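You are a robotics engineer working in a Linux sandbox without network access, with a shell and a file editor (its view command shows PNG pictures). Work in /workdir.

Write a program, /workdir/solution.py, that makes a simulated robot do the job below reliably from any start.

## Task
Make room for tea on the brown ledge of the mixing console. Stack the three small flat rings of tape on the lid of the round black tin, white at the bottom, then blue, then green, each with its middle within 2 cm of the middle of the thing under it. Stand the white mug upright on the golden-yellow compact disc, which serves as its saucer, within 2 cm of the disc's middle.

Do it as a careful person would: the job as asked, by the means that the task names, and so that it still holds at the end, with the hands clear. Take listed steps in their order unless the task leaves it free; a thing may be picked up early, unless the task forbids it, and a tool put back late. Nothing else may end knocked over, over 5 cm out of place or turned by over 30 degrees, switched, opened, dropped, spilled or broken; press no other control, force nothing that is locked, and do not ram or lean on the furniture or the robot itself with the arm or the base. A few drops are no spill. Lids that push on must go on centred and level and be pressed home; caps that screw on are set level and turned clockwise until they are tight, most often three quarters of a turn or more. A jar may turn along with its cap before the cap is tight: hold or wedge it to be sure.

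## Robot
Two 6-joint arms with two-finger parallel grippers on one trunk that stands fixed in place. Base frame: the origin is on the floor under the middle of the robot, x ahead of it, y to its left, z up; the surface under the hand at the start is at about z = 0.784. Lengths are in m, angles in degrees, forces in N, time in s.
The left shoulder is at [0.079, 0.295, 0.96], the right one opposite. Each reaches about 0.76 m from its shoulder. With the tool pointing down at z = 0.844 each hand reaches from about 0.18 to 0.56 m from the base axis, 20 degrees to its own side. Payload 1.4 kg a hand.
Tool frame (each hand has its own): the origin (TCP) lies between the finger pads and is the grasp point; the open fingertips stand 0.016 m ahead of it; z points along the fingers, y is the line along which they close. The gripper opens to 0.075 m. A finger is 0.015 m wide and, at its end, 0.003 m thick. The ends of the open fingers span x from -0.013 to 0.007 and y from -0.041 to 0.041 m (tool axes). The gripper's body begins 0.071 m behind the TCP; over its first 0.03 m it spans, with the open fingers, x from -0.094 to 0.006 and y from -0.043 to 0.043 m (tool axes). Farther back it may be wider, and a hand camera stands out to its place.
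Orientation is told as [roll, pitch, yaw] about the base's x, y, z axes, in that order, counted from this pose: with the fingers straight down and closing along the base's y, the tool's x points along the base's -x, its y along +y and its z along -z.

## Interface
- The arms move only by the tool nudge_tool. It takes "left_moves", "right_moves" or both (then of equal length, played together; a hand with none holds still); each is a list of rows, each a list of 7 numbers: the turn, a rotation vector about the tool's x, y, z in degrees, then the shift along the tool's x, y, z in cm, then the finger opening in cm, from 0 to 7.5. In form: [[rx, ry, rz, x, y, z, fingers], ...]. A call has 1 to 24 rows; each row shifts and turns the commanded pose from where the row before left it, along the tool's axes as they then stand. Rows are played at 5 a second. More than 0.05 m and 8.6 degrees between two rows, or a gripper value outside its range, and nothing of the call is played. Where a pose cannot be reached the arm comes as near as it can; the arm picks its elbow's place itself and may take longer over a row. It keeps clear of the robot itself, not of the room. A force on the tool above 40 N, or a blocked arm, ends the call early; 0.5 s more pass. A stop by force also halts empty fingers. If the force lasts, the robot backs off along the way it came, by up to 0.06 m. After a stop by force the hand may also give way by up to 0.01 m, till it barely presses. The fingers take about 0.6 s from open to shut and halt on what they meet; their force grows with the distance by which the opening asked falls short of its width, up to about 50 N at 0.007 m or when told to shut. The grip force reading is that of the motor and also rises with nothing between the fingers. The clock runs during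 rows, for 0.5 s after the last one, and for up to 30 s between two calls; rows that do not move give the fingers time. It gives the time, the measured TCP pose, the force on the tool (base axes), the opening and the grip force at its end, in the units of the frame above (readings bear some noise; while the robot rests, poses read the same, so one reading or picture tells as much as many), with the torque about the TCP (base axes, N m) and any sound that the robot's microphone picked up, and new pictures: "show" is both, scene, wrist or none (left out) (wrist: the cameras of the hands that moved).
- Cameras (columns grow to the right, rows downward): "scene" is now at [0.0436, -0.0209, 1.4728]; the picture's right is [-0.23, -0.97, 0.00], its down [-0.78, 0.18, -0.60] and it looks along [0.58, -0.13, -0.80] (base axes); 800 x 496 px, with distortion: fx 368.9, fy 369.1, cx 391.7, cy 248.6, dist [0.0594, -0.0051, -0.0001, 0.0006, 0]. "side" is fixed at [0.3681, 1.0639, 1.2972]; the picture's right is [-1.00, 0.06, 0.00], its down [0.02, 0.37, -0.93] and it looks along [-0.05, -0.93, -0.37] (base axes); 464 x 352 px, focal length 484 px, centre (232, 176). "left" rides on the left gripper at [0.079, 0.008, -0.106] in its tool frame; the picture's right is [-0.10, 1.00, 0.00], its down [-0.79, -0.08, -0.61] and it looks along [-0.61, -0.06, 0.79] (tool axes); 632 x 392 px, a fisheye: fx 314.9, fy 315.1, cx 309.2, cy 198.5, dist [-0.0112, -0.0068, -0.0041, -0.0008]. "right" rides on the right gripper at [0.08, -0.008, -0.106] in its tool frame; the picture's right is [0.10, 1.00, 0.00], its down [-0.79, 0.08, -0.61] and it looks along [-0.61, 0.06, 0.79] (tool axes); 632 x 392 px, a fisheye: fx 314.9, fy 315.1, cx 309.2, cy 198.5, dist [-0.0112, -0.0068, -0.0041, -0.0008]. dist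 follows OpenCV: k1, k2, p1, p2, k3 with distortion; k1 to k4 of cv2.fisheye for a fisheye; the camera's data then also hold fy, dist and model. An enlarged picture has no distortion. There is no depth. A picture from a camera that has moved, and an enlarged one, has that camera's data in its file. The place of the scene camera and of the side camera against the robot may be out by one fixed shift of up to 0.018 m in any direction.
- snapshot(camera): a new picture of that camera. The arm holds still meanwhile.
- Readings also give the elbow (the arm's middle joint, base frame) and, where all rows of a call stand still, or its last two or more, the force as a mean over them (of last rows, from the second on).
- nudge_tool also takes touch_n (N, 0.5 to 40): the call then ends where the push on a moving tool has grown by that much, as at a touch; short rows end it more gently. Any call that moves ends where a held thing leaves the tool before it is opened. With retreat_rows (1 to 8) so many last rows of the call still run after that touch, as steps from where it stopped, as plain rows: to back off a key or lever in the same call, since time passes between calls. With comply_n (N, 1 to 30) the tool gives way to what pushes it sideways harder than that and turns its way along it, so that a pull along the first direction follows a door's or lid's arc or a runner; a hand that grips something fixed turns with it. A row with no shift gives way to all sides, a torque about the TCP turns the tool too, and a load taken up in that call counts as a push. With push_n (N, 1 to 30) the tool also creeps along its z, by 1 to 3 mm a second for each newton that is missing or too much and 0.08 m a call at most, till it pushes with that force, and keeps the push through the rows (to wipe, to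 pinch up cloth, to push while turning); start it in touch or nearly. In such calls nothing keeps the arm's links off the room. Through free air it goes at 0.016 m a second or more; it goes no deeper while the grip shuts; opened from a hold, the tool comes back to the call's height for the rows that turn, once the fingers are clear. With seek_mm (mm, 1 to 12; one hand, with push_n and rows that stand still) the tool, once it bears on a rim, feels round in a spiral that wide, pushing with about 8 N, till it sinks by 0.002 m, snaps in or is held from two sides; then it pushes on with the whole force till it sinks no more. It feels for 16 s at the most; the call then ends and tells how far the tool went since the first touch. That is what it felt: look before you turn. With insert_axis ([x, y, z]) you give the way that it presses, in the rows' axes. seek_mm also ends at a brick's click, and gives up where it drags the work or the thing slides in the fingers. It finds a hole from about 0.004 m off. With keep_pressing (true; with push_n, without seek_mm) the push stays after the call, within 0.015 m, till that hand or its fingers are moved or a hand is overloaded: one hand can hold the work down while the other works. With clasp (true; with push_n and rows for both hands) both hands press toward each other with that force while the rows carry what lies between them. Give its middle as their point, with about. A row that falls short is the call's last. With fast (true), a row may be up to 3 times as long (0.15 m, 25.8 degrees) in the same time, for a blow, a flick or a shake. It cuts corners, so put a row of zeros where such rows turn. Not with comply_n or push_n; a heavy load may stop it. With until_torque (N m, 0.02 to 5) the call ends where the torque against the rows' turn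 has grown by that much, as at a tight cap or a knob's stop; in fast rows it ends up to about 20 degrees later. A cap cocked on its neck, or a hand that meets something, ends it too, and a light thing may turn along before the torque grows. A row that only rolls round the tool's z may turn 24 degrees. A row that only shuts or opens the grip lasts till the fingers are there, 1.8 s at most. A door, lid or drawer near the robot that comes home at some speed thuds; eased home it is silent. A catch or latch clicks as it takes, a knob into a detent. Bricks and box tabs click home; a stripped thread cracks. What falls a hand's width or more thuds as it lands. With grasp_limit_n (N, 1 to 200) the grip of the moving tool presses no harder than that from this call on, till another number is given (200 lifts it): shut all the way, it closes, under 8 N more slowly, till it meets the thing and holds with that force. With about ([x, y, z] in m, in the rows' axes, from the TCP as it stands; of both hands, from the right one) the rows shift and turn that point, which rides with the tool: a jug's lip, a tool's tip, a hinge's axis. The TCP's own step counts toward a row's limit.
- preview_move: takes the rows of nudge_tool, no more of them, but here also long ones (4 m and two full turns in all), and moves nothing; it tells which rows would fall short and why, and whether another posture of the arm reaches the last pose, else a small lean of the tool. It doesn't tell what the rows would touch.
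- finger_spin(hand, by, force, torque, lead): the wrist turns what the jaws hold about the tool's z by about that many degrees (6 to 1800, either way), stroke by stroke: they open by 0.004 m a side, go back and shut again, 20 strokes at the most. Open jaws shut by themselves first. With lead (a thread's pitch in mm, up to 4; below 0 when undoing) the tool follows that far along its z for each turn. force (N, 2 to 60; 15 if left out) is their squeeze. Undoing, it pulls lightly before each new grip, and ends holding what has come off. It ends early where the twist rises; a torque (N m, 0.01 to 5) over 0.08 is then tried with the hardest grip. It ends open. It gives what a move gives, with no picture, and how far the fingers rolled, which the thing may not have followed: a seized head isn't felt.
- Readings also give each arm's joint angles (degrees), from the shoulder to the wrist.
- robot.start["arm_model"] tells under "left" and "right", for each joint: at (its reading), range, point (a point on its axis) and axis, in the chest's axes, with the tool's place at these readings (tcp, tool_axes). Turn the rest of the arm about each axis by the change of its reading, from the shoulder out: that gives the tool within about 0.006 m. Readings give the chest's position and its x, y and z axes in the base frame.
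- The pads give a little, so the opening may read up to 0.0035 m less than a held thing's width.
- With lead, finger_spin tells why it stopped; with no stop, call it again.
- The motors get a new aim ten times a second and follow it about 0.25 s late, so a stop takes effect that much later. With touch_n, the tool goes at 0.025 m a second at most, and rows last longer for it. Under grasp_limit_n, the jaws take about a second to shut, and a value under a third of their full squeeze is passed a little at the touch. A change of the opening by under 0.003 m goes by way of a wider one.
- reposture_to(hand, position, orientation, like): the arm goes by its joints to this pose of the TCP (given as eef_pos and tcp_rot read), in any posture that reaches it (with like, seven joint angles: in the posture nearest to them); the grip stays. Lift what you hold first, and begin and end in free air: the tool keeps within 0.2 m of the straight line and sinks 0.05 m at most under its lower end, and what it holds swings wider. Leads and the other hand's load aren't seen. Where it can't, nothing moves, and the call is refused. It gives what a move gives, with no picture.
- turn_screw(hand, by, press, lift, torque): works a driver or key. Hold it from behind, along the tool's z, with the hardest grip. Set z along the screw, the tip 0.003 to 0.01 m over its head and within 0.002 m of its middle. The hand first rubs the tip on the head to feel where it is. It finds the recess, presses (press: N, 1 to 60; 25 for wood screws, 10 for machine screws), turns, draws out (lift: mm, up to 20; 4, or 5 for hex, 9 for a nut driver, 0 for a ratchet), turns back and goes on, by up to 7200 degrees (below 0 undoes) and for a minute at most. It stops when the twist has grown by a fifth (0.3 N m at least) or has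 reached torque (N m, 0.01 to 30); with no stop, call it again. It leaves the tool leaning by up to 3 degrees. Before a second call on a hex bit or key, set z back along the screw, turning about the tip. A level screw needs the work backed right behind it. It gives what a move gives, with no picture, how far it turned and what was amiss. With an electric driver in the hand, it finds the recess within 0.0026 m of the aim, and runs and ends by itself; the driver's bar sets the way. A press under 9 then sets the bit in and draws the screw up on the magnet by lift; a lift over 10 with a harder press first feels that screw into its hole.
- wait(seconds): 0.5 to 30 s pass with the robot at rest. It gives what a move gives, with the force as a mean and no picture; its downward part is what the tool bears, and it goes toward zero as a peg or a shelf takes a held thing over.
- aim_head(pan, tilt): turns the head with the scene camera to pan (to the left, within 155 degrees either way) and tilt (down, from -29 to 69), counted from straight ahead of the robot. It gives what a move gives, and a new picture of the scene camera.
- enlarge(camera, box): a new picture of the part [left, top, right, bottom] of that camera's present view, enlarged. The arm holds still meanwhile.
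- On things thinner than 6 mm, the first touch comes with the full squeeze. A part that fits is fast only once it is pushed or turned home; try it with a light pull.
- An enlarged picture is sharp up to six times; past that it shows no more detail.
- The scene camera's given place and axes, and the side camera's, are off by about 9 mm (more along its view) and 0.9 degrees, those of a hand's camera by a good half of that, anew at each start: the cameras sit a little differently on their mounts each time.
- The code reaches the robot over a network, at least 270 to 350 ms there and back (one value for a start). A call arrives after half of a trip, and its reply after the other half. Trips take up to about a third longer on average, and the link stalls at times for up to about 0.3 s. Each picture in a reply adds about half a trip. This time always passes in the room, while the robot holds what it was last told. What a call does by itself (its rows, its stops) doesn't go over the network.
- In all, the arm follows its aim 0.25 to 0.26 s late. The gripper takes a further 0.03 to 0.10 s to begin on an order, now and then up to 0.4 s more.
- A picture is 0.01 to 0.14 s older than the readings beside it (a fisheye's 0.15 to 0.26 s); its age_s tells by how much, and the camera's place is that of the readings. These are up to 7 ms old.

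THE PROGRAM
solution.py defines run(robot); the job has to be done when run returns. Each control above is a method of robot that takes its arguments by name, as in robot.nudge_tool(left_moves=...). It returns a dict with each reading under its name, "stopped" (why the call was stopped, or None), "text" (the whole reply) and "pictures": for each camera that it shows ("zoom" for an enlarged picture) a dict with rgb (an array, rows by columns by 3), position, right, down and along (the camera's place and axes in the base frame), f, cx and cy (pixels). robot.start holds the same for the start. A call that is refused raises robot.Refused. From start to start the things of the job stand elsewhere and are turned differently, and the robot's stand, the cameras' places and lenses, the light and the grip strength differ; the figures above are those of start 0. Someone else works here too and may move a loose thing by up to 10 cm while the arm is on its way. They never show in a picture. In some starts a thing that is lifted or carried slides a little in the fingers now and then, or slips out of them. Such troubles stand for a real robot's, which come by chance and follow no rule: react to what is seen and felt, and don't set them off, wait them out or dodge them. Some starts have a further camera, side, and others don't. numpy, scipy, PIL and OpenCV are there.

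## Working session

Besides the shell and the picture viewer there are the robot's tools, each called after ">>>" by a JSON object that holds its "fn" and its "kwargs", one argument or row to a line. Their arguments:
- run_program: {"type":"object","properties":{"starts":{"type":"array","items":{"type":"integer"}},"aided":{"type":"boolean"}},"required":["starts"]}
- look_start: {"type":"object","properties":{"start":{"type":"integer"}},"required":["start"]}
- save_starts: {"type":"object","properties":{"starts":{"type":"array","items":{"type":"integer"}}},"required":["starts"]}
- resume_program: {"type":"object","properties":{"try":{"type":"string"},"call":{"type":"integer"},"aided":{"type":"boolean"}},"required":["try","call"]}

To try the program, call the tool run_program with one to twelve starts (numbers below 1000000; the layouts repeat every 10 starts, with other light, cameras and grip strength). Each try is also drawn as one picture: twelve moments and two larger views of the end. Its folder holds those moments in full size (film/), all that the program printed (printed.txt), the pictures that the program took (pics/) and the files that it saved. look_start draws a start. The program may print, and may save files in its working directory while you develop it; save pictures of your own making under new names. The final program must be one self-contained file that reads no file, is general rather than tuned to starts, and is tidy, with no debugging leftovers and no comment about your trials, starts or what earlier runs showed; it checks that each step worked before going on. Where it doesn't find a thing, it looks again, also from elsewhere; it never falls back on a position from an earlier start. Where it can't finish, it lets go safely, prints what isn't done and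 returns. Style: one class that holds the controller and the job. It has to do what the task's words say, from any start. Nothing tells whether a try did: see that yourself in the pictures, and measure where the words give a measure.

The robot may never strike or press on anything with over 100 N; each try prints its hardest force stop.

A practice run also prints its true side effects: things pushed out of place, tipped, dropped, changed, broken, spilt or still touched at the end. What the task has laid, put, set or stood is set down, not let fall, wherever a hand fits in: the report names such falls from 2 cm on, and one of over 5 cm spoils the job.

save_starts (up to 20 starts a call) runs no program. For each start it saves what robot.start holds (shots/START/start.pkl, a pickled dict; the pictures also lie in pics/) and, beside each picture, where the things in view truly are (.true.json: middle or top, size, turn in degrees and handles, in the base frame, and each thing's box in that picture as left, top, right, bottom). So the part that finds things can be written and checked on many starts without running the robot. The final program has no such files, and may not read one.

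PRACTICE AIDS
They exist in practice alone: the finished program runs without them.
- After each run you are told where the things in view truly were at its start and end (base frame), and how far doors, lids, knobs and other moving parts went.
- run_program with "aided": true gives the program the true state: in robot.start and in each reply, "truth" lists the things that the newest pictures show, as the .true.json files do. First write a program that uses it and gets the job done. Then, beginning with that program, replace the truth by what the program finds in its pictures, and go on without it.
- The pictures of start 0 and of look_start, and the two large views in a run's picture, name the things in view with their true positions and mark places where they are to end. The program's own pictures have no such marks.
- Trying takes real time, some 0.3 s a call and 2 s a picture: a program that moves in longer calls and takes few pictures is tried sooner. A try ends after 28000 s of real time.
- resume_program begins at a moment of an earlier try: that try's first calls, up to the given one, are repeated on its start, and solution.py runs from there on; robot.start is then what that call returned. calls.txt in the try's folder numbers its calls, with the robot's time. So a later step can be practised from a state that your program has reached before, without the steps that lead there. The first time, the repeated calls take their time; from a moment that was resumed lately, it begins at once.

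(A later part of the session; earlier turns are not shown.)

>>> {"fn": "run_program", "kwargs": {
  "starts": [100,101,102,103,104,105,106,107,108,109]
}}

```text
start 100: the program ran to its end; ended at 264 s after 127 calls; force stops 0; side effects: none; picture: runs/014_start100/film.png
truly, at the start (base frame, m): splicing tape middle [0.471, 0.234, 0.789], turned -42.0 degrees; drum damper tin middle [0.475, 0.13, 0.801], turned -90.0 degrees; splicing tape middle [0.366, 0.209, 0.789], turned 131.0 degrees; splicing tape middle [0.405, 0.031, 0.789], turned -65.0 degrees; mug middle [0.513, -0.013, 0.834], turned -90.0 degrees; blank disc middle [0.407, -0.187, 0.787], turned 31.0 degrees; number pad key middle [0.386, 0.512, 0.791], slid to -0.0 (shut 0.0, open 0.002); number pad key middle [0.386, 0.53, 0.791], slid to -0.0 (shut 0.0, open 0.002); number pad key middle [0.386, 0.549, 0.791], slid to -0.0 (shut 0.0, open 0.002); number pad key middle [0.386, 0.568, 0.791], slid to -0.0 (shut 0.0, open 0.002); number pad key middle [0.405, 0.512, 0.791], slid to -0.0 (shut 0.0, open 0.002); number pad key middle [0.405, 0.53, 0.791], slid to -0.0 (shut 0.0, open 0.002); number pad key middle [0.405, 0.549, 0.791], slid to -0.0 (shut 0.0, open 0.002); east key middle [0.386, 0.594, 0.791], slid to -0.0 (shut 0.0, open 0.002); number pad key middle [0.405, 0.568, 0.791], slid to -0.0 (shut 0.0, open 0.002); number pad key middle [0.424, 0.512, 0.791], slid to -0.0 (shut 0.0, open 0.002)
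truly, at the end (base frame, m): splicing tape middle [0.477, 0.127, 0.819], turned -93.0 degrees; drum damper tin middle [0.474, 0.128, 0.801], turned -90.0 degrees; splicing tape middle [0.478, 0.127, 0.826], turned 114.0 degrees; splicing tape middle [0.477, 0.129, 0.833], turned -70.0 degrees; mug middle [0.405, -0.197, 0.835], turned -109.0 degrees; blank disc middle [0.407, -0.187, 0.787], turned 31.0 degrees; shift button middle [0.36, 0.334, 0.789], slid to -0.0 (shut 0.0, open 0.002); number pad key middle [0.386, 0.512, 0.791], slid to -0.0 (shut 0.0, open 0.002); number pad key middle [0.386, 0.53, 0.791], slid to -0.0 (shut 0.0, open 0.002); number pad key middle [0.405, 0.512, 0.791], slid to -0.0 (shut 0.0, open 0.002); number pad key middle [0.386, 0.549, 0.791], slid to -0.0 (shut 0.0, open 0.002); number pad key middle [0.405, 0.53, 0.791], slid to -0.0 (shut 0.0, open 0.002); number pad key middle [0.386, 0.568, 0.791], slid to -0.0 (shut 0.0, open 0.002); trackpad middle [0.432, 0.422, 0.79], turned -91.0 degrees; number pad key middle [0.405, 0.549, 0.791], slid to -0.0 (shut 0.0, open 0.002); number pad key middle [0.424, 0.512, 0.791], slid to -0.0 (shut 0.0, open 0.002)
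truly, parts that move: number pad key slides from 0 (shut) to 2 (open) mm: -0 at the start, -0 to -0 on the way, -0 at the end; east key slides from 0 (shut) to 2 (open) mm: -0 at the start, -0 to -0 on the way, -0 at the end; shift button slides from 0 (shut) to 2 (open) mm: -0 at the start, -0 to -0 on the way, -0 at the end; volume controller cut button slides from 0 (shut) to 2 (open) mm: -0 at the start, -0 to -0 on the way, -0 at the end; talkback button slides from 0 (shut) to 2 (open) mm: -0 at the start, -0 to -0 on the way, -0 at the end; mono button slides from 0 (shut) to 2 (open) mm: -0 at the start, -0 to -0 on the way, -0 at the end; volume controller trim knob turns from 0 (shut) to 270 (open) degrees: 162 at the start, 162 to 162 on the way, 162 at the end; dim button slides from 0 (shut) to 2 (open) mm: -0 at the start, -0 to -0 on the way, -0 at the end
Trouble: the white ring is no longer where it was.
Done: the rings are stacked on the tin and the mug stands on the disc.

start 101: the program ran to its end; ended at 290 s after 132 calls; force stops 0; side effects: none; picture: runs/014_start101/film.png
truly, at the start (base frame, m): splicing tape middle [0.395, 0.127, 0.789], turned 119.0 degrees; drum damper tin middle [0.424, -0.079, 0.801], turned 90.0 degrees; splicing tape middle [0.349, 0.031, 0.789], turned 19.0 degrees; splicing tape middle [0.317, -0.094, 0.789], turned 11.0 degrees; mug middle [0.433, -0.198, 0.833], turned -90.0 degrees; blank disc middle [0.39, -0.309, 0.787], turned -90.0 degrees; number pad key middle [0.336, 0.412, 0.791], slid to -0.0 (shut 0.0, open 0.002); number pad key middle [0.336, 0.43, 0.791], slid to -0.0 (shut 0.0, open 0.002); number pad key middle [0.336, 0.449, 0.791], slid to -0.0 (shut 0.0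, open 0.002); number pad key middle [0.355, 0.412, 0.791], slid to -0.0 (shut 0.0, open 0.002); number pad key middle [0.355, 0.43, 0.791], slid to -0.0 (shut 0.0, open 0.002); number pad key middle [0.336, 0.468, 0.791], slid to -0.0 (shut 0.0, open 0.002); number pad key middle [0.355, 0.449, 0.791], slid to -0.0 (shut 0.0, open 0.002); number pad key middle [0.374, 0.412, 0.791], slid to -0.0 (shut 0.0, open 0.002); number pad key middle [0.374, 0.43, 0.791], slid to -0.0 (shut 0.0, open 0.002); number pad key middle [0.355, 0.468, 0.791], slid to -0.0 (shut 0.0, open 0.002)
truly, at the end (base frame, m): splicing tape middle [0.422, -0.081, 0.819], turned 81.0 degrees; drum damper tin middle [0.422, -0.08, 0.801], turned 91.0 degrees; splicing tape middle [0.423, -0.081, 0.826], turned 6.0 degrees; splicing tape middle [0.423, -0.079, 0.833], turned 64.0 degrees; mug middle [0.392, -0.315, 0.835], turned -91.0 degrees; blank disc middle [0.39, -0.309, 0.787], turned -90.0 degrees; number pad key middle [0.336, 0.43, 0.791], slid to -0.0 (shut 0.0, open 0.002); number pad key middle [0.336, 0.412, 0.791], slid to -0.0 (shut 0.0, open 0.002); number pad key middle [0.336, 0.449, 0.791], slid to -0.0 (shut 0.0, open 0.002); number pad key middle [0.336, 0.468, 0.791], slid to -0.0 (shut 0.0, open 0.002); number pad key middle [0.355, 0.43, 0.791], slid to -0.0 (shut 0.0, open 0.002); number pad key middle [0.355, 0.412, 0.791], slid to -0.0 (shut 0.0, open 0.002); east key middle [0.336, 0.494, 0.791], slid to -0.0 (shut 0.0, open 0.002); number pad key middle [0.355, 0.449, 0.791], slid to -0.0 (shut 0.0, open 0.002); number pad key middle [0.355, 0.468, 0.791], slid to -0.0 (shut 0.0, open 0.002); south key middle [0.336, 0.513, 0.791], slid to -0.0 (shut 0.0, open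 0.002)
truly, parts that move: number pad key slides from 0 (shut) to 2 (open) mm: -0 at the start, -0 to -0 on the way, -0 at the end; east key slides from 0 (shut) to 2 (open) mm: -0 at the start, -0 to -0 on the way, -0 at the end; south key slides from 0 (shut) to 2 (open) mm: -0 at the start, -0 to -0 on the way, -0 at the end; shift button slides from 0 (shut) to 2 (open) mm: -0 at the start, -0 to -0 on the way, -0 at the end; volume controller cut button slides from 0 (shut) to 2 (open) mm: -0 at the start, -0 to -0 on the way, -0 at the end; talkback button slides from 0 (shut) to 2 (open) mm: -0 at the start, -0 to -0 on the way, -0 at the end; mono button slides from 0 (shut) to 2 (open) mm: -0 at the start, -0 to -0 on the way, -0 at the end; volume controller trim knob turns from 0 (shut) to 270 (open) degrees: 162 at the start, 162 to 162 on the way, 162 at the end
Trouble: things round the white ring may have been moved.
Trouble: the white ring is no longer where it was.
Done: the rings are stacked on the tin and the mug stands on the disc.

start 102: the program ran to its end; ended at 276 s after 126 calls; force stops 0; side effects: none; picture: runs/014_start102/film.png
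truly, at the start (base frame, m): splicing tape middle [0.465, 0.193, 0.789], turned 70.0 degrees; drum damper tin middle [0.475, 0.097, 0.801], turned -90.0 degrees; splicing tape middle [0.373, 0.151, 0.789], turned -72.0 degrees; splicing tape middle [0.39, -0.028, 0.789], turned 147.0 degrees; mug middle [0.515, -0.029, 0.834], turned -90.0 degrees; blank disc middle [0.401, -0.208, 0.787], turned 28.0 degrees; number pad key middle [0.386, 0.48, 0.791], slid to -0.0 (shut 0.0, open 0.002); number pad key middle [0.386, 0.462, 0.791], slid to -0.0 (shut 0.0, open 0.002); number pad key middle [0.386, 0.499, 0.791], slid to -0.0 (shut 0.0, open 0.002); number pad key middle [0.386, 0.518, 0.791], slid to -0.0 (shut 0.0, open 0.002); east key middle [0.386, 0.544, 0.791], slid to -0.0 (shut 0.0, open 0.002); number pad key middle [0.405, 0.48, 0.791], slid to -0.0 (shut 0.0, open 0.002); number pad key middle [0.405, 0.462, 0.791], slid to -0.0 (shut 0.0, open 0.002); number pad key middle [0.405, 0.499, 0.791], slid to -0.0 (shut 0.0, open 0.002); number pad key middle [0.405, 0.518, 0.791], slid to -0.0 (shut 0.0, open 0.002); south key middle [0.386, 0.563, 0.791], slid to -0.0 (shut 0.0, open 0.002)
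truly, at the end (base frame, m): splicing tape middle [0.478, 0.093, 0.819], turned 65.0 degrees; drum damper tin middle [0.475, 0.097, 0.801], turned -90.0 degrees; splicing tape middle [0.477, 0.096, 0.826], turned -83.0 degrees; splicing tape middle [0.477, 0.097, 0.833], turned -175.0 degrees; mug middle [0.4, -0.218, 0.835], turned -112.0 degrees; blank disc middle [0.401, -0.208, 0.787], turned 28.0 degrees; number pad key middle [0.386, 0.462, 0.791], slid to -0.0 (shut 0.0, open 0.002); number pad key middle [0.386, 0.48, 0.791], slid to -0.0 (shut 0.0, open 0.002); number pad key middle [0.386, 0.499, 0.791], slid to -0.0 (shut 0.0, open 0.002); number pad key middle [0.386, 0.518, 0.791], slid to -0.0 (shut 0.0, open 0.002); number pad key middle [0.405, 0.462, 0.791], slid to -0.0 (shut 0.0, open 0.002); number pad key middle [0.405, 0.48, 0.791], slid to -0.0 (shut 0.0, open 0.002); number pad key middle [0.405, 0.499, 0.791], slid to -0.0 (shut 0.0, open 0.002); east key middle [0.386, 0.544, 0.791], slid to -0.0 (shut 0.0, open 0.002); shift button middle [0.36, 0.284, 0.789], slid to -0.0 (shut 0.0, open 0.002); number pad key middle [0.405, 0.518, 0.791], slid to -0.0 (shut 0.0, open 0.002)
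truly, parts that move: number pad key slides from 0 (shut) to 2 (open) mm: -0 at the start, -0 to -0 on the way, -0 at the end; east key slides from 0 (shut) to 2 (open) mm: -0 at the start, -0 to -0 on the way, -0 at the end; south key slides from 0 (shut) to 2 (open) mm: -0 at the start, -0 to -0 on the way, -0 at the end; shift button slides from 0 (shut) to 2 (open) mm: -0 at the start, -0 to -0 on the way, -0 at the end; volume controller cut button slides from 0 (shut) to 2 (open) mm: -0 at the start, -0 to -0 on the way, -0 at the end; talkback button slides from 0 (shut) to 2 (open) mm: -0 at the start, -0 to -0 on the way, -0 at the end; mono button slides from 0 (shut) to 2 (open) mm: -0 at the start, -0 to -0 on the way, -0 at the end; volume controller trim knob turns from 0 (shut) to 270 (open) degrees: 162 at the start, 162 to 162 on the way, 162 at the end
Trouble: the white ring is no longer where it was.
Done: the rings are stacked on the tin and the mug stands on the disc.

start 103: the program ran to its end; ended at 279 s after 129 calls; force stops 0; side effects: none; picture: runs/014_start103/film.png
truly, at the start (base frame, m): splicing tape middle [0.542, 0.182, 0.789], turned 55.0 degrees; drum damper tin middle [0.547, 0.048, 0.801], turned 86.0 degrees; splicing tape middle [0.447, 0.124, 0.789], turned 5.0 degrees; splicing tape middle [0.42, -0.077, 0.789], turned 115.0 degrees; mug middle [0.562, -0.087, 0.834], turned -90.0 degrees; blank disc middle [0.49, -0.189, 0.787], turned -90.0 degrees; number pad key middle [0.436, 0.512, 0.791], slid to -0.0 (shut 0.0, open 0.002); number pad key middle [0.436, 0.53, 0.791], slid to -0.0 (shut 0.0, open 0.002); shift button middle [0.41, 0.334, 0.789], slid to -0.0 (shut 0.0, open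 0.002); number pad key middle [0.436, 0.549, 0.791], slid to -0.0 (shut 0.0, open 0.002); number pad key middle [0.455, 0.512, 0.791], slid to -0.0 (shut 0.0, open 0.002); number pad key middle [0.455, 0.53, 0.791], slid to -0.0 (shut 0.0, open 0.002); number pad key middle [0.436, 0.568, 0.791], slid to -0.0 (shut 0.0, open 0.002); number pad key middle [0.455, 0.549, 0.791], slid to -0.0 (shut 0.0, open 0.002); number pad key middle [0.474, 0.512, 0.791], slid to -0.0 (shut 0.0, open 0.002); east key middle [0.436, 0.594, 0.791], slid to -0.0 (shut 0.0, open 0.002)
truly, at the end (base frame, m): splicing tape middle [0.551, 0.046, 0.82], turned 6.0 degrees; drum damper tin middle [0.547, 0.048, 0.801], turned 86.0 degrees; splicing tape middle [0.549, 0.046, 0.827], turned 2.0 degrees; splicing tape middle [0.55, 0.047, 0.834], turned 104.0 degrees; mug middle [0.489, -0.197, 0.835], turned -105.0 degrees; blank disc middle [0.49, -0.189, 0.787], turned -90.0 degrees; shift button middle [0.41, 0.334, 0.789], slid to -0.0 (shut 0.0, open 0.002); number pad key middle [0.436, 0.512, 0.791], slid to -0.0 (shut 0.0, open 0.002); number pad key middle [0.436, 0.53, 0.791], slid to -0.0 (shut 0.0, open 0.002); number pad key middle [0.436, 0.549, 0.791], slid to -0.0 (shut 0.0, open 0.002); number pad key middle [0.455, 0.512, 0.791], slid to -0.0 (shut 0.0, open 0.002); number pad key middle [0.455, 0.53, 0.791], slid to -0.0 (shut 0.0, open 0.002); number pad key middle [0.436, 0.568, 0.791], slid to -0.0 (shut 0.0, open 0.002); trackpad middle [0.482, 0.422, 0.79], turned -91.0 degrees; number pad key middle [0.455, 0.549, 0.791], slid to -0.0 (shut 0.0, open 0.002); number pad key middle [0.474, 0.512, 0.791], slid to -0.0 (shut 0.0, open 0.002)
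truly, parts that move: number pad key slides from 0 (shut) to 2 (open) mm: -0 at the start, -0 to -0 on the way, -0 at the end; shift button slides from 0 (shut) to 2 (open) mm: -0 at the start, -0 to -0 on the way, -0 at the end; east key slides from 0 (shut) to 2 (open) mm: -0 at the start, -0 to -0 on the way, -0 at the end; volume controller cut button slides from 0 (shut) to 2 (open) mm: -0 at the start, -0 to -0 on the way, -0 at the end; volume controller trim knob turns from 0 (shut) to 270 (open) degrees: 162 at the start, 162 to 162 on the way, 162 at the end; talkback button slides from 0 (shut) to 2 (open) mm: -0 at the start, -0 to -0 on the way, -0 at the end; mono button slides from 0 (shut) to 2 (open) mm: -0 at the start, -0 to -0 on the way, -0 at the end; equaliser sub a gain knob turns from 0 (shut) to 270 (open) degrees: 135 at the start, 135 to 135 on the way, 135 at the end
Trouble: the white ring is no longer where it was.
Done: the rings are stacked on the tin and the mug stands on the disc.

start 104: the program ran to its end; ended at 279 s after 135 calls; force stops 0; side effects: none; picture: runs/014_start104/film.png
truly, at the start (base frame, m): splicing tape middle [0.424, 0.228, 0.789], turned -179.0 degrees; drum damper tin middle [0.427, 0.03, 0.801], turned 90.0 degrees; splicing tape middle [0.355, 0.141, 0.789], turned 22.0 degrees; splicing tape middle [0.333, 0.023, 0.789], turned -5.0 degrees; mug middle [0.42, -0.118, 0.833], turned -90.0 degrees; blank disc middle [0.379, -0.263, 0.787], turned -168.0 degrees; number pad key middle [0.336, 0.462, 0.791], slid to -0.0 (shut 0.0, open 0.002); number pad key middle [0.336, 0.48, 0.791], slid to -0.0 (shut 0.0, open 0.002); number pad key middle [0.336, 0.499, 0.791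], slid to -0.0 (shut 0.0, open 0.002); number pad key middle [0.336, 0.518, 0.791], slid to -0.0 (shut 0.0, open 0.002); number pad key middle [0.355, 0.462, 0.791], slid to -0.0 (shut 0.0, open 0.002); number pad key middle [0.355, 0.48, 0.791], slid to -0.0 (shut 0.0, open 0.002); number pad key middle [0.355, 0.499, 0.791], slid to -0.0 (shut 0.0, open 0.002); number pad key middle [0.355, 0.518, 0.791], slid to -0.0 (shut 0.0, open 0.002); east key middle [0.336, 0.544, 0.791], slid to -0.0 (shut 0.0, open 0.002); number pad key middle [0.374, 0.462, 0.791], slid to -0.0 (shut 0.0, open 0.002)
truly, at the end (base frame, m): splicing tape middle [0.43, 0.029, 0.819], turned -174.0 degrees; drum damper tin middle [0.427, 0.03, 0.801], turned 90.0 degrees; splicing tape middle [0.43, 0.028, 0.826], turned 55.0 degrees; splicing tape middle [0.429, 0.03, 0.833], turned 8.0 degrees; mug middle [0.376, -0.271, 0.835], turned -104.0 degrees; blank disc middle [0.379, -0.263, 0.787], turned -168.0 degrees; number pad key middle [0.336, 0.462, 0.791], slid to -0.0 (shut 0.0, open 0.002); number pad key middle [0.336, 0.48, 0.791], slid to -0.0 (shut 0.0, open 0.002); number pad key middle [0.336, 0.499, 0.791], slid to -0.0 (shut 0.0, open 0.002); number pad key middle [0.355, 0.462, 0.791], slid to -0.0 (shut 0.0, open 0.002); number pad key middle [0.336, 0.518, 0.791], slid to -0.0 (shut 0.0, open 0.002); number pad key middle [0.355, 0.48, 0.791], slid to -0.0 (shut 0.0, open 0.002); number pad key middle [0.355, 0.499, 0.791], slid to -0.0 (shut 0.0, open 0.002); number pad key middle [0.374, 0.462, 0.791], slid to -0.0 (shut 0.0, open 0.002); number pad key middle [0.355, 0.518, 0.791], slid to -0.0 (shut 0.0, open 0.002); east key middle [0.336, 0.544, 0.791], slid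 to -0.0 (shut 0.0, open 0.002)
truly, parts that move: number pad key slides from 0 (shut) to 2 (open) mm: -0 at the start, -0 to -0 on the way, -0 at the end; east key slides from 0 (shut) to 2 (open) mm: -0 at the start, -0 to -0 on the way, -0 at the end; shift button slides from 0 (shut) to 2 (open) mm: -0 at the start, -0 to -0 on the way, -0 at the end; mono button slides from 0 (shut) to 2 (open) mm: -0 at the start, -0 to -0 on the way, -0 at the end; volume controller cut button slides from 0 (shut) to 2 (open) mm: -0 at the start, -0 to -0 on the way, -0 at the end; talkback button slides from 0 (shut) to 2 (open) mm: -0 at the start, -0 to -0 on the way, -0 at the end; loop button slides from 0 (shut) to 2 (open) mm: -0 at the start, -0 to -0 on the way, -0 at the end; volume controller trim knob turns from 0 (shut) to 270 (open) degrees: 162 at the start, 162 to 162 on the way, 162 at the end
Trouble: the blue ring is no longer where it was.
Done: the rings are stacked on the tin and the mug stands on the disc.

start 105: the program ran to its end; ended at 267 s after 126 calls; force stops 0; side effects: none; picture: runs/014_start105/film.png
truly, at the start (base frame, m): splicing tape middle [0.489, 0.135, 0.789], turned -58.0 degrees; drum damper tin middle [0.428, -0.011, 0.801], turned -85.0 degrees; splicing tape middle [0.371, 0.109, 0.789], turned 82.0 degrees; splicing tape middle [0.398, -0.129, 0.789], turned -70.0 degrees; mug middle [0.521, -0.182, 0.835], turned -90.0 degrees; blank disc middle [0.44, -0.241, 0.787], turned -90.0 degrees; number pad key middle [0.386, 0.462, 0.791], slid to -0.0 (shut 0.0, open 0.002); number pad key middle [0.386, 0.48, 0.791], slid to -0.0 (shut 0.0, open 0.002); number pad key middle [0.386, 0.499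, 0.791], slid to -0.0 (shut 0.0, open 0.002); number pad key middle [0.405, 0.462, 0.791], slid to -0.0 (shut 0.0, open 0.002); number pad key middle [0.405, 0.48, 0.791], slid to -0.0 (shut 0.0, open 0.002); number pad key middle [0.386, 0.518, 0.791], slid to -0.0 (shut 0.0, open 0.002); number pad key middle [0.405, 0.499, 0.791], slid to -0.0 (shut 0.0, open 0.002); number pad key middle [0.424, 0.462, 0.791], slid to -0.0 (shut 0.0, open 0.002); number pad key middle [0.405, 0.518, 0.791], slid to -0.0 (shut 0.0, open 0.002); number pad key middle [0.424, 0.48, 0.791], slid to -0.0 (shut 0.0, open 0.002)
truly, at the end (base frame, m): splicing tape middle [0.429, -0.013, 0.819], turned -77.0 degrees; drum damper tin middle [0.428, -0.011, 0.801], turned -85.0 degrees; splicing tape middle [0.43, -0.013, 0.826], turned 54.0 degrees; splicing tape middle [0.429, -0.012, 0.833], turned -72.0 degrees; mug middle [0.433, -0.249, 0.835], turned -104.0 degrees; blank disc middle [0.44, -0.241, 0.787], turned -90.0 degrees; number pad key middle [0.386, 0.462, 0.791], slid to -0.0 (shut 0.0, open 0.002); number pad key middle [0.386, 0.48, 0.791], slid to -0.0 (shut 0.0, open 0.002); number pad key middle [0.386, 0.499, 0.791], slid to -0.0 (shut 0.0, open 0.002); number pad key middle [0.386, 0.518, 0.791], slid to -0.0 (shut 0.0, open 0.002); number pad key middle [0.405, 0.462, 0.791], slid to -0.0 (shut 0.0, open 0.002); number pad key middle [0.405, 0.48, 0.791], slid to -0.0 (shut 0.0, open 0.002); number pad key middle [0.405, 0.499, 0.791], slid to -0.0 (shut 0.0, open 0.002); east key middle [0.386, 0.544, 0.791], slid to -0.0 (shut 0.0, open 0.002); number pad key middle [0.405, 0.518, 0.791], slid to -0.0 (shut 0.0, open 0.002); shift button middle [0.36, 0.284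, 0.789], slid to -0.0 (shut 0.0, open 0.002)
truly, parts that move: number pad key slides from 0 (shut) to 2 (open) mm: -0 at the start, -0 to -0 on the way, -0 at the end; east key slides from 0 (shut) to 2 (open) mm: -0 at the start, -0 to -0 on the way, -0 at the end; shift button slides from 0 (shut) to 2 (open) mm: -0 at the start, -0 to -0 on the way, -0 at the end; volume controller cut button slides from 0 (shut) to 2 (open) mm: -0 at the start, -0 to -0 on the way, -0 at the end; talkback button slides from 0 (shut) to 2 (open) mm: -0 at the start, -0 to -0 on the way, -0 at the end; volume controller trim knob turns from 0 (shut) to 270 (open) degrees: 162 at the start, 162 to 162 on the way, 162 at the end; mono button slides from 0 (shut) to 2 (open) mm: -0 at the start, -0 to -0 on the way, -0 at the end; dim button slides from 0 (shut) to 2 (open) mm: -0 at the start, -0 to -0 on the way, -0 at the end
Trouble: the green ring is no longer where it was.
Done: the rings are stacked on the tin and the mug stands on the disc.

start 106: the program ran to its end; ended at 264 s after 124 calls; force stops 0; side effects: none; picture: runs/014_start106/film.png
truly, at the start (base frame, m): splicing tape middle [0.461, 0.235, 0.789], turned -158.0 degrees; drum damper tin middle [0.455, 0.095, 0.802], turned -90.0 degrees; splicing tape middle [0.327, 0.191, 0.789], turned -123.0 degrees; splicing tape middle [0.332, 0.052, 0.789], turned -127.0 degrees; mug middle [0.329, -0.075, 0.833], turned -90.0 degrees; blank disc middle [0.421, -0.155, 0.787], turned -90.0 degrees; shift button middle [0.31, 0.334, 0.789], slid to -0.0 (shut 0.0, open 0.002); trackpad middle [0.382, 0.422, 0.79], turned -91.0 degrees; volume controller cut button middle [0.541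, 0.289, 0.828], slid to -0.0 (shut 0.0, open 0.002); talkback button middle [0.528, 0.332, 0.796], slid to -0.0 (shut 0.0, open 0.002); volume controller trim knob middle [0.581, 0.289, 0.841], turned to 162.0 degrees (shut 0.0, open 270.0); volume controller middle [0.574, 0.289, 0.818], turned -90.0 degrees; mono button middle [0.509, 0.39, 0.792], slid to -0.0 (shut 0.0, open 0.002); laptop middle [0.535, -0.335, 0.944], turned -137.0 degrees; number pad key middle [0.336, 0.512, 0.791], slid to -0.0 (shut 0.0, open 0.002); number pad key middle [0.355, 0.512, 0.791], slid to -0.0 (shut 0.0, open 0.002)
truly, at the end (base frame, m): splicing tape middle [0.455, 0.095, 0.821], turned -177.0 degrees; drum damper tin middle [0.455, 0.095, 0.802], turned -90.0 degrees; splicing tape middle [0.456, 0.094, 0.828], turned -128.0 degrees; splicing tape middle [0.456, 0.094, 0.835], turned -62.0 degrees; mug middle [0.417, -0.163, 0.835], turned -112.0 degrees; blank disc middle [0.421, -0.155, 0.787], turned -90.0 degrees; shift button middle [0.31, 0.334, 0.789], slid to -0.0 (shut 0.0, open 0.002); number pad key middle [0.336, 0.512, 0.791], slid to -0.0 (shut 0.0, open 0.002); number pad key middle [0.336, 0.53, 0.791], slid to -0.0 (shut 0.0, open 0.002); number pad key middle [0.355, 0.512, 0.791], slid to -0.0 (shut 0.0, open 0.002); trackpad middle [0.382, 0.422, 0.79], turned -91.0 degrees; number pad key middle [0.336, 0.549, 0.791], slid to -0.0 (shut 0.0, open 0.002); number pad key middle [0.355, 0.53, 0.791], slid to -0.0 (shut 0.0, open 0.002); number pad key middle [0.374, 0.512, 0.791], slid to -0.0 (shut 0.0, open 0.002); number pad key middle [0.355, 0.549, 0.791], slid to -0.0 (shut 0.0, open 0.002); number pad key middle [0.336, 0.568, 0.791], slid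 to -0.0 (shut 0.0, open 0.002)
truly, parts that move: shift button slides from 0 (shut) to 2 (open) mm: -0 at the start, -0 to -0 on the way, -0 at the end; volume controller cut button slides from 0 (shut) to 2 (open) mm: -0 at the start, -0 to -0 on the way, -0 at the end; talkback button slides from 0 (shut) to 2 (open) mm: -0 at the start, -0 to -0 on the way, -0 at the end; volume controller trim knob turns from 0 (shut) to 270 (open) degrees: 162 at the start, 162 to 162 on the way, 162 at the end; mono button slides from 0 (shut) to 2 (open) mm: -0 at the start, -0 to -0 on the way, -0 at the end; number pad key slides from 0 (shut) to 2 (open) mm: -0 at the start, -0 to -0 on the way, -0 at the end; dim button slides from 0 (shut) to 2 (open) mm: -0 at the start, -0 to -0 on the way, -0 at the end; loop button slides from 0 (shut) to 2 (open) mm: -0 at the start, -0 to -0 on the way, -0 at the end
Trouble: things round the mug may have been moved.
Done: the rings are stacked on the tin and the mug stands on the disc.

start 107: the program ran to its end; ended at 306 s after 148 calls; force stops 0; side effects: none; picture: runs/014_start107/film.png
truly, at the start (base frame, m): splicing tape middle [0.445, 0.202, 0.789], turned -149.0 degrees; drum damper tin middle [0.505, -0.018, 0.802], turned -144.0 degrees; splicing tape middle [0.421, 0.108, 0.789], turned 63.0 degrees; splicing tape middle [0.368, 0.002, 0.789], turned -27.0 degrees; mug middle [0.394, -0.126, 0.833], turned -90.0 degrees; blank disc middle [0.44, -0.249, 0.787], turned -90.0 degrees; number pad key middle [0.386, 0.462, 0.791], slid to -0.0 (shut 0.0, open 0.002); number pad key middle [0.386, 0.48, 0.791], slid to -0.0 (shut 0.0, open 0.002); number pad key middle [0.386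, 0.499, 0.791], slid to -0.0 (shut 0.0, open 0.002); number pad key middle [0.405, 0.462, 0.791], slid to -0.0 (shut 0.0, open 0.002); number pad key middle [0.386, 0.518, 0.791], slid to -0.0 (shut 0.0, open 0.002); number pad key middle [0.405, 0.48, 0.791], slid to -0.0 (shut 0.0, open 0.002); number pad key middle [0.405, 0.499, 0.791], slid to -0.0 (shut 0.0, open 0.002); east key middle [0.386, 0.544, 0.791], slid to -0.0 (shut 0.0, open 0.002); number pad key middle [0.405, 0.518, 0.791], slid to -0.0 (shut 0.0, open 0.002); number pad key middle [0.424, 0.462, 0.791], slid to -0.0 (shut 0.0, open 0.002)
truly, at the end (base frame, m): splicing tape middle [0.506, -0.02, 0.821], turned -178.0 degrees; drum damper tin middle [0.505, -0.018, 0.802], turned -144.0 degrees; splicing tape middle [0.503, -0.02, 0.828], turned 55.0 degrees; splicing tape middle [0.505, -0.017, 0.835], turned -10.0 degrees; mug middle [0.424, -0.253, 0.835], turned -113.0 degrees; blank disc middle [0.428, -0.247, 0.787], turned -94.0 degrees; number pad key middle [0.386, 0.462, 0.791], slid to -0.0 (shut 0.0, open 0.002); number pad key middle [0.386, 0.48, 0.791], slid to -0.0 (shut 0.0, open 0.002); number pad key middle [0.386, 0.499, 0.791], slid to -0.0 (shut 0.0, open 0.002); number pad key middle [0.405, 0.462, 0.791], slid to -0.0 (shut 0.0, open 0.002); number pad key middle [0.386, 0.518, 0.791], slid to -0.0 (shut 0.0, open 0.002); number pad key middle [0.405, 0.48, 0.791], slid to -0.0 (shut 0.0, open 0.002); shift button middle [0.36, 0.284, 0.789], slid to -0.0 (shut 0.0, open 0.002); number pad key middle [0.405, 0.499, 0.791], slid to -0.0 (shut 0.0, open 0.002); east key middle [0.386, 0.544, 0.791], slid to -0.0 (shut 0.0, open 0.002); number pad key middle [0.405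, 0.518, 0.791], slid to -0.0 (shut 0.0, open 0.002)
truly, parts that move: number pad key slides from 0 (shut) to 2 (open) mm: -0 at the start, -0 to -0 on the way, -0 at the end; east key slides from 0 (shut) to 2 (open) mm: -0 at the start, -0 to -0 on the way, -0 at the end; shift button slides from 0 (shut) to 2 (open) mm: -0 at the start, -0 to -0 on the way, -0 at the end; volume controller cut button slides from 0 (shut) to 2 (open) mm: -0 at the start, -0 to -0 on the way, -0 at the end; talkback button slides from 0 (shut) to 2 (open) mm: -0 at the start, -0 to -0 on the way, -0 at the end; mono button slides from 0 (shut) to 2 (open) mm: -0 at the start, -0 to -0 on the way, -0 at the end; volume controller trim knob turns from 0 (shut) to 270 (open) degrees: 162 at the start, 162 to 162 on the way, 162 at the end; dim button slides from 0 (shut) to 2 (open) mm: -0 at the start, -0 to -0 on the way, -0 at the end
Trouble: the white ring is no longer where it was.
Done: the rings are stacked on the tin and the mug stands on the disc.

start 108: the program ran to its end; ended at 237 s after 113 calls; force stops 0; side effects: none; picture: runs/014_start108/film.png
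truly, at the start (base frame, m): splicing tape middle [0.497, 0.261, 0.789], turned -163.0 degrees; drum damper tin middle [0.504, 0.095, 0.802], turned -90.0 degrees; splicing tape middle [0.42, 0.222, 0.789], turned -167.0 degrees; splicing tape middle [0.39, 0.089, 0.789], turned -96.0 degrees; mug middle [0.447, -0.113, 0.833], turned -90.0 degrees; blank disc middle [0.406, -0.215, 0.787], turned 114.0 degrees; shift button middle [0.36, 0.334, 0.789], slid to -0.0 (shut 0.0, open 0.002); trackpad middle [0.432, 0.422, 0.79], turned -91.0 degrees; volume controller cut button middle [0.591, 0.289, 0.828], slid to -0.0 (shut 0.0, open 0.002); talkback button middle [0.578, 0.332, 0.796], slid to -0.0 (shut 0.0, open 0.002); volume controller trim knob middle [0.631, 0.289, 0.841], turned to 162.0 degrees (shut 0.0, open 270.0); volume controller middle [0.624, 0.289, 0.818], turned -90.0 degrees; number pad key middle [0.386, 0.512, 0.791], slid to -0.0 (shut 0.0, open 0.002); number pad key middle [0.405, 0.512, 0.791], slid to -0.0 (shut 0.0, open 0.002); number pad key middle [0.424, 0.512, 0.791], slid to -0.0 (shut 0.0, open 0.002); loop button middle [0.569, 0.424, 0.794], slid to -0.0 (shut 0.0, open 0.002)
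truly, at the end (base frame, m): splicing tape middle [0.505, 0.095, 0.821], turned 167.0 degrees; drum damper tin middle [0.503, 0.095, 0.802], turned -90.0 degrees; splicing tape middle [0.504, 0.093, 0.828], turned -180.0 degrees; splicing tape middle [0.504, 0.094, 0.835], turned -89.0 degrees; mug middle [0.407, -0.221, 0.835], turned -105.0 degrees; blank disc middle [0.406, -0.215, 0.787], turned 114.0 degrees; shift button middle [0.36, 0.334, 0.789], slid to -0.0 (shut 0.0, open 0.002); number pad key middle [0.386, 0.512, 0.791], slid to -0.0 (shut 0.0, open 0.002); number pad key middle [0.386, 0.53, 0.791], slid to -0.0 (shut 0.0, open 0.002); number pad key middle [0.405, 0.512, 0.791], slid to -0.0 (shut 0.0, open 0.002); number pad key middle [0.386, 0.549, 0.791], slid to -0.0 (shut 0.0, open 0.002); trackpad middle [0.432, 0.422, 0.79], turned -91.0 degrees; number pad key middle [0.405, 0.53, 0.791], slid to -0.0 (shut 0.0, open 0.002); number pad key middle [0.386, 0.568, 0.791], slid to -0.0 (shut 0.0, open 0.002); number pad key middle [0.424, 0.512, 0.791], slid to -0.0 (shut 0.0, open 0.002); number pad key middle [0.405, 0.549, 0.791], slid to -0.0 (shut 0.0, open 0.002)
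truly, parts that move: shift button slides from 0 (shut) to 2 (open) mm: -0 at the start, -0 to -0 on the way, -0 at the end; volume controller cut button slides from 0 (shut) to 2 (open) mm: -0 at the start, -0 to -0 on the way, -0 at the end; talkback button slides from 0 (shut) to 2 (open) mm: -0 at the start, -0 to -0 on the way, -0 at the end; volume controller trim knob turns from 0 (shut) to 270 (open) degrees: 162 at the start, 162 to 162 on the way, 162 at the end; number pad key slides from 0 (shut) to 2 (open) mm: -0 at the start, -0 to -0 on the way, -0 at the end; loop button slides from 0 (shut) to 2 (open) mm: -0 at the start, -0 to -0 on the way, -0 at the end; mono button slides from 0 (shut) to 2 (open) mm: -0 at the start, -0 to -0 on the way, -0 at the end; dim button slides from 0 (shut) to 2 (open) mm: -0 at the start, -0 to -0 on the way, -0 at the end
Done: the rings are stacked on the tin and the mug stands on the disc.

start 109: the program ran to its end; ended at 264 s after 126 calls; force stops 0; side effects: none; picture: runs/014_start109/film.png
truly, at the start (base frame, m): splicing tape middle [0.525, 0.224, 0.789], turned 150.0 degrees; drum damper tin middle [0.532, 0.09, 0.801], turned 15.0 degrees; splicing tape middle [0.411, 0.189, 0.79], turned 172.0 degrees; splicing tape middle [0.427, 0.054, 0.789], turned 177.0 degrees; mug middle [0.43, -0.052, 0.833], turned -90.0 degrees; blank disc middle [0.47, -0.183, 0.787], turned 87.0 degrees; number pad key middle [0.436, 0.48, 0.791], slid to -0.0 (shut 0.0, open 0.002); number pad key middle [0.436, 0.499, 0.791], slid to -0.0 (shut 0.0, open 0.002); number pad key middle [0.436, 0.462, 0.791], slid to -0.0 (shut 0.0, open 0.002); number pad key middle [0.436, 0.518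, 0.791], slid to -0.0 (shut 0.0, open 0.002); east key middle [0.436, 0.544, 0.791], slid to -0.0 (shut 0.0, open 0.002); south key middle [0.436, 0.563, 0.791], slid to -0.0 (shut 0.0, open 0.002); number pad key middle [0.455, 0.48, 0.791], slid to -0.0 (shut 0.0, open 0.002); number pad key middle [0.455, 0.499, 0.791], slid to -0.0 (shut 0.0, open 0.002); number pad key middle [0.455, 0.462, 0.791], slid to -0.0 (shut 0.0, open 0.002); number pad key middle [0.455, 0.518, 0.791], slid to -0.0 (shut 0.0, open 0.002)
truly, at the end (base frame, m): splicing tape middle [0.533, 0.093, 0.819], turned -176.0 degrees; drum damper tin middle [0.532, 0.09, 0.801], turned 15.0 degrees; splicing tape middle [0.538, 0.089, 0.826], turned 144.0 degrees; splicing tape middle [0.535, 0.092, 0.833], turned -144.0 degrees; mug middle [0.464, -0.192, 0.835], turned -115.0 degrees; blank disc middle [0.469, -0.183, 0.787], turned 87.0 degrees; number pad key middle [0.436, 0.462, 0.791], slid to -0.0 (shut 0.0, open 0.002); number pad key middle [0.436, 0.48, 0.791], slid to -0.0 (shut 0.0, open 0.002); number pad key middle [0.436, 0.499, 0.791], slid to -0.0 (shut 0.0, open 0.002); number pad key middle [0.436, 0.518, 0.791], slid to -0.0 (shut 0.0, open 0.002); number pad key middle [0.455, 0.462, 0.791], slid to -0.0 (shut 0.0, open 0.002); number pad key middle [0.455, 0.48, 0.791], slid to -0.0 (shut 0.0, open 0.002); shift button middle [0.41, 0.284, 0.789], slid to -0.0 (shut 0.0, open 0.002); east key middle [0.436, 0.544, 0.791], slid to -0.0 (shut 0.0, open 0.002); number pad key middle [0.455, 0.499, 0.791], slid to -0.0 (shut 0.0, open 0.002); number pad key middle [0.455, 0.518, 0.791], slid to -0.0 (shut 0.0, open 0.002)
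truly, parts that move: number pad key slides from 0 (shut) to 2 (open) mm: -0 at the start, -0 to -0 on the way, -0 at the end; east key slides from 0 (shut) to 2 (open) mm: -0 at the start, -0 to -0 on the way, -0 at the end; south key slides from 0 (shut) to 2 (open) mm: -0 at the start, -0 to -0 on the way, -0 at the end; shift button slides from 0 (shut) to 2 (open) mm: -0 at the start, -0 to -0 on the way, -0 at the end; mono button slides from 0 (shut) to 2 (open) mm: -0 at the start, -0 to -0 on the way, -0 at the end; volume controller cut button slides from 0 (shut) to 2 (open) mm: -0 at the start, -0 to -0 on the way, -0 at the end; talkback button slides from 0 (shut) to 2 (open) mm: -0 at the start, -0 to -0 on the way, -0 at the end; loop button slides from 0 (shut) to 2 (open) mm: -0 at the start, -0 to -0 on the way, -0 at the end
Done: the rings are stacked on the tin and the mug stands on the disc.
```

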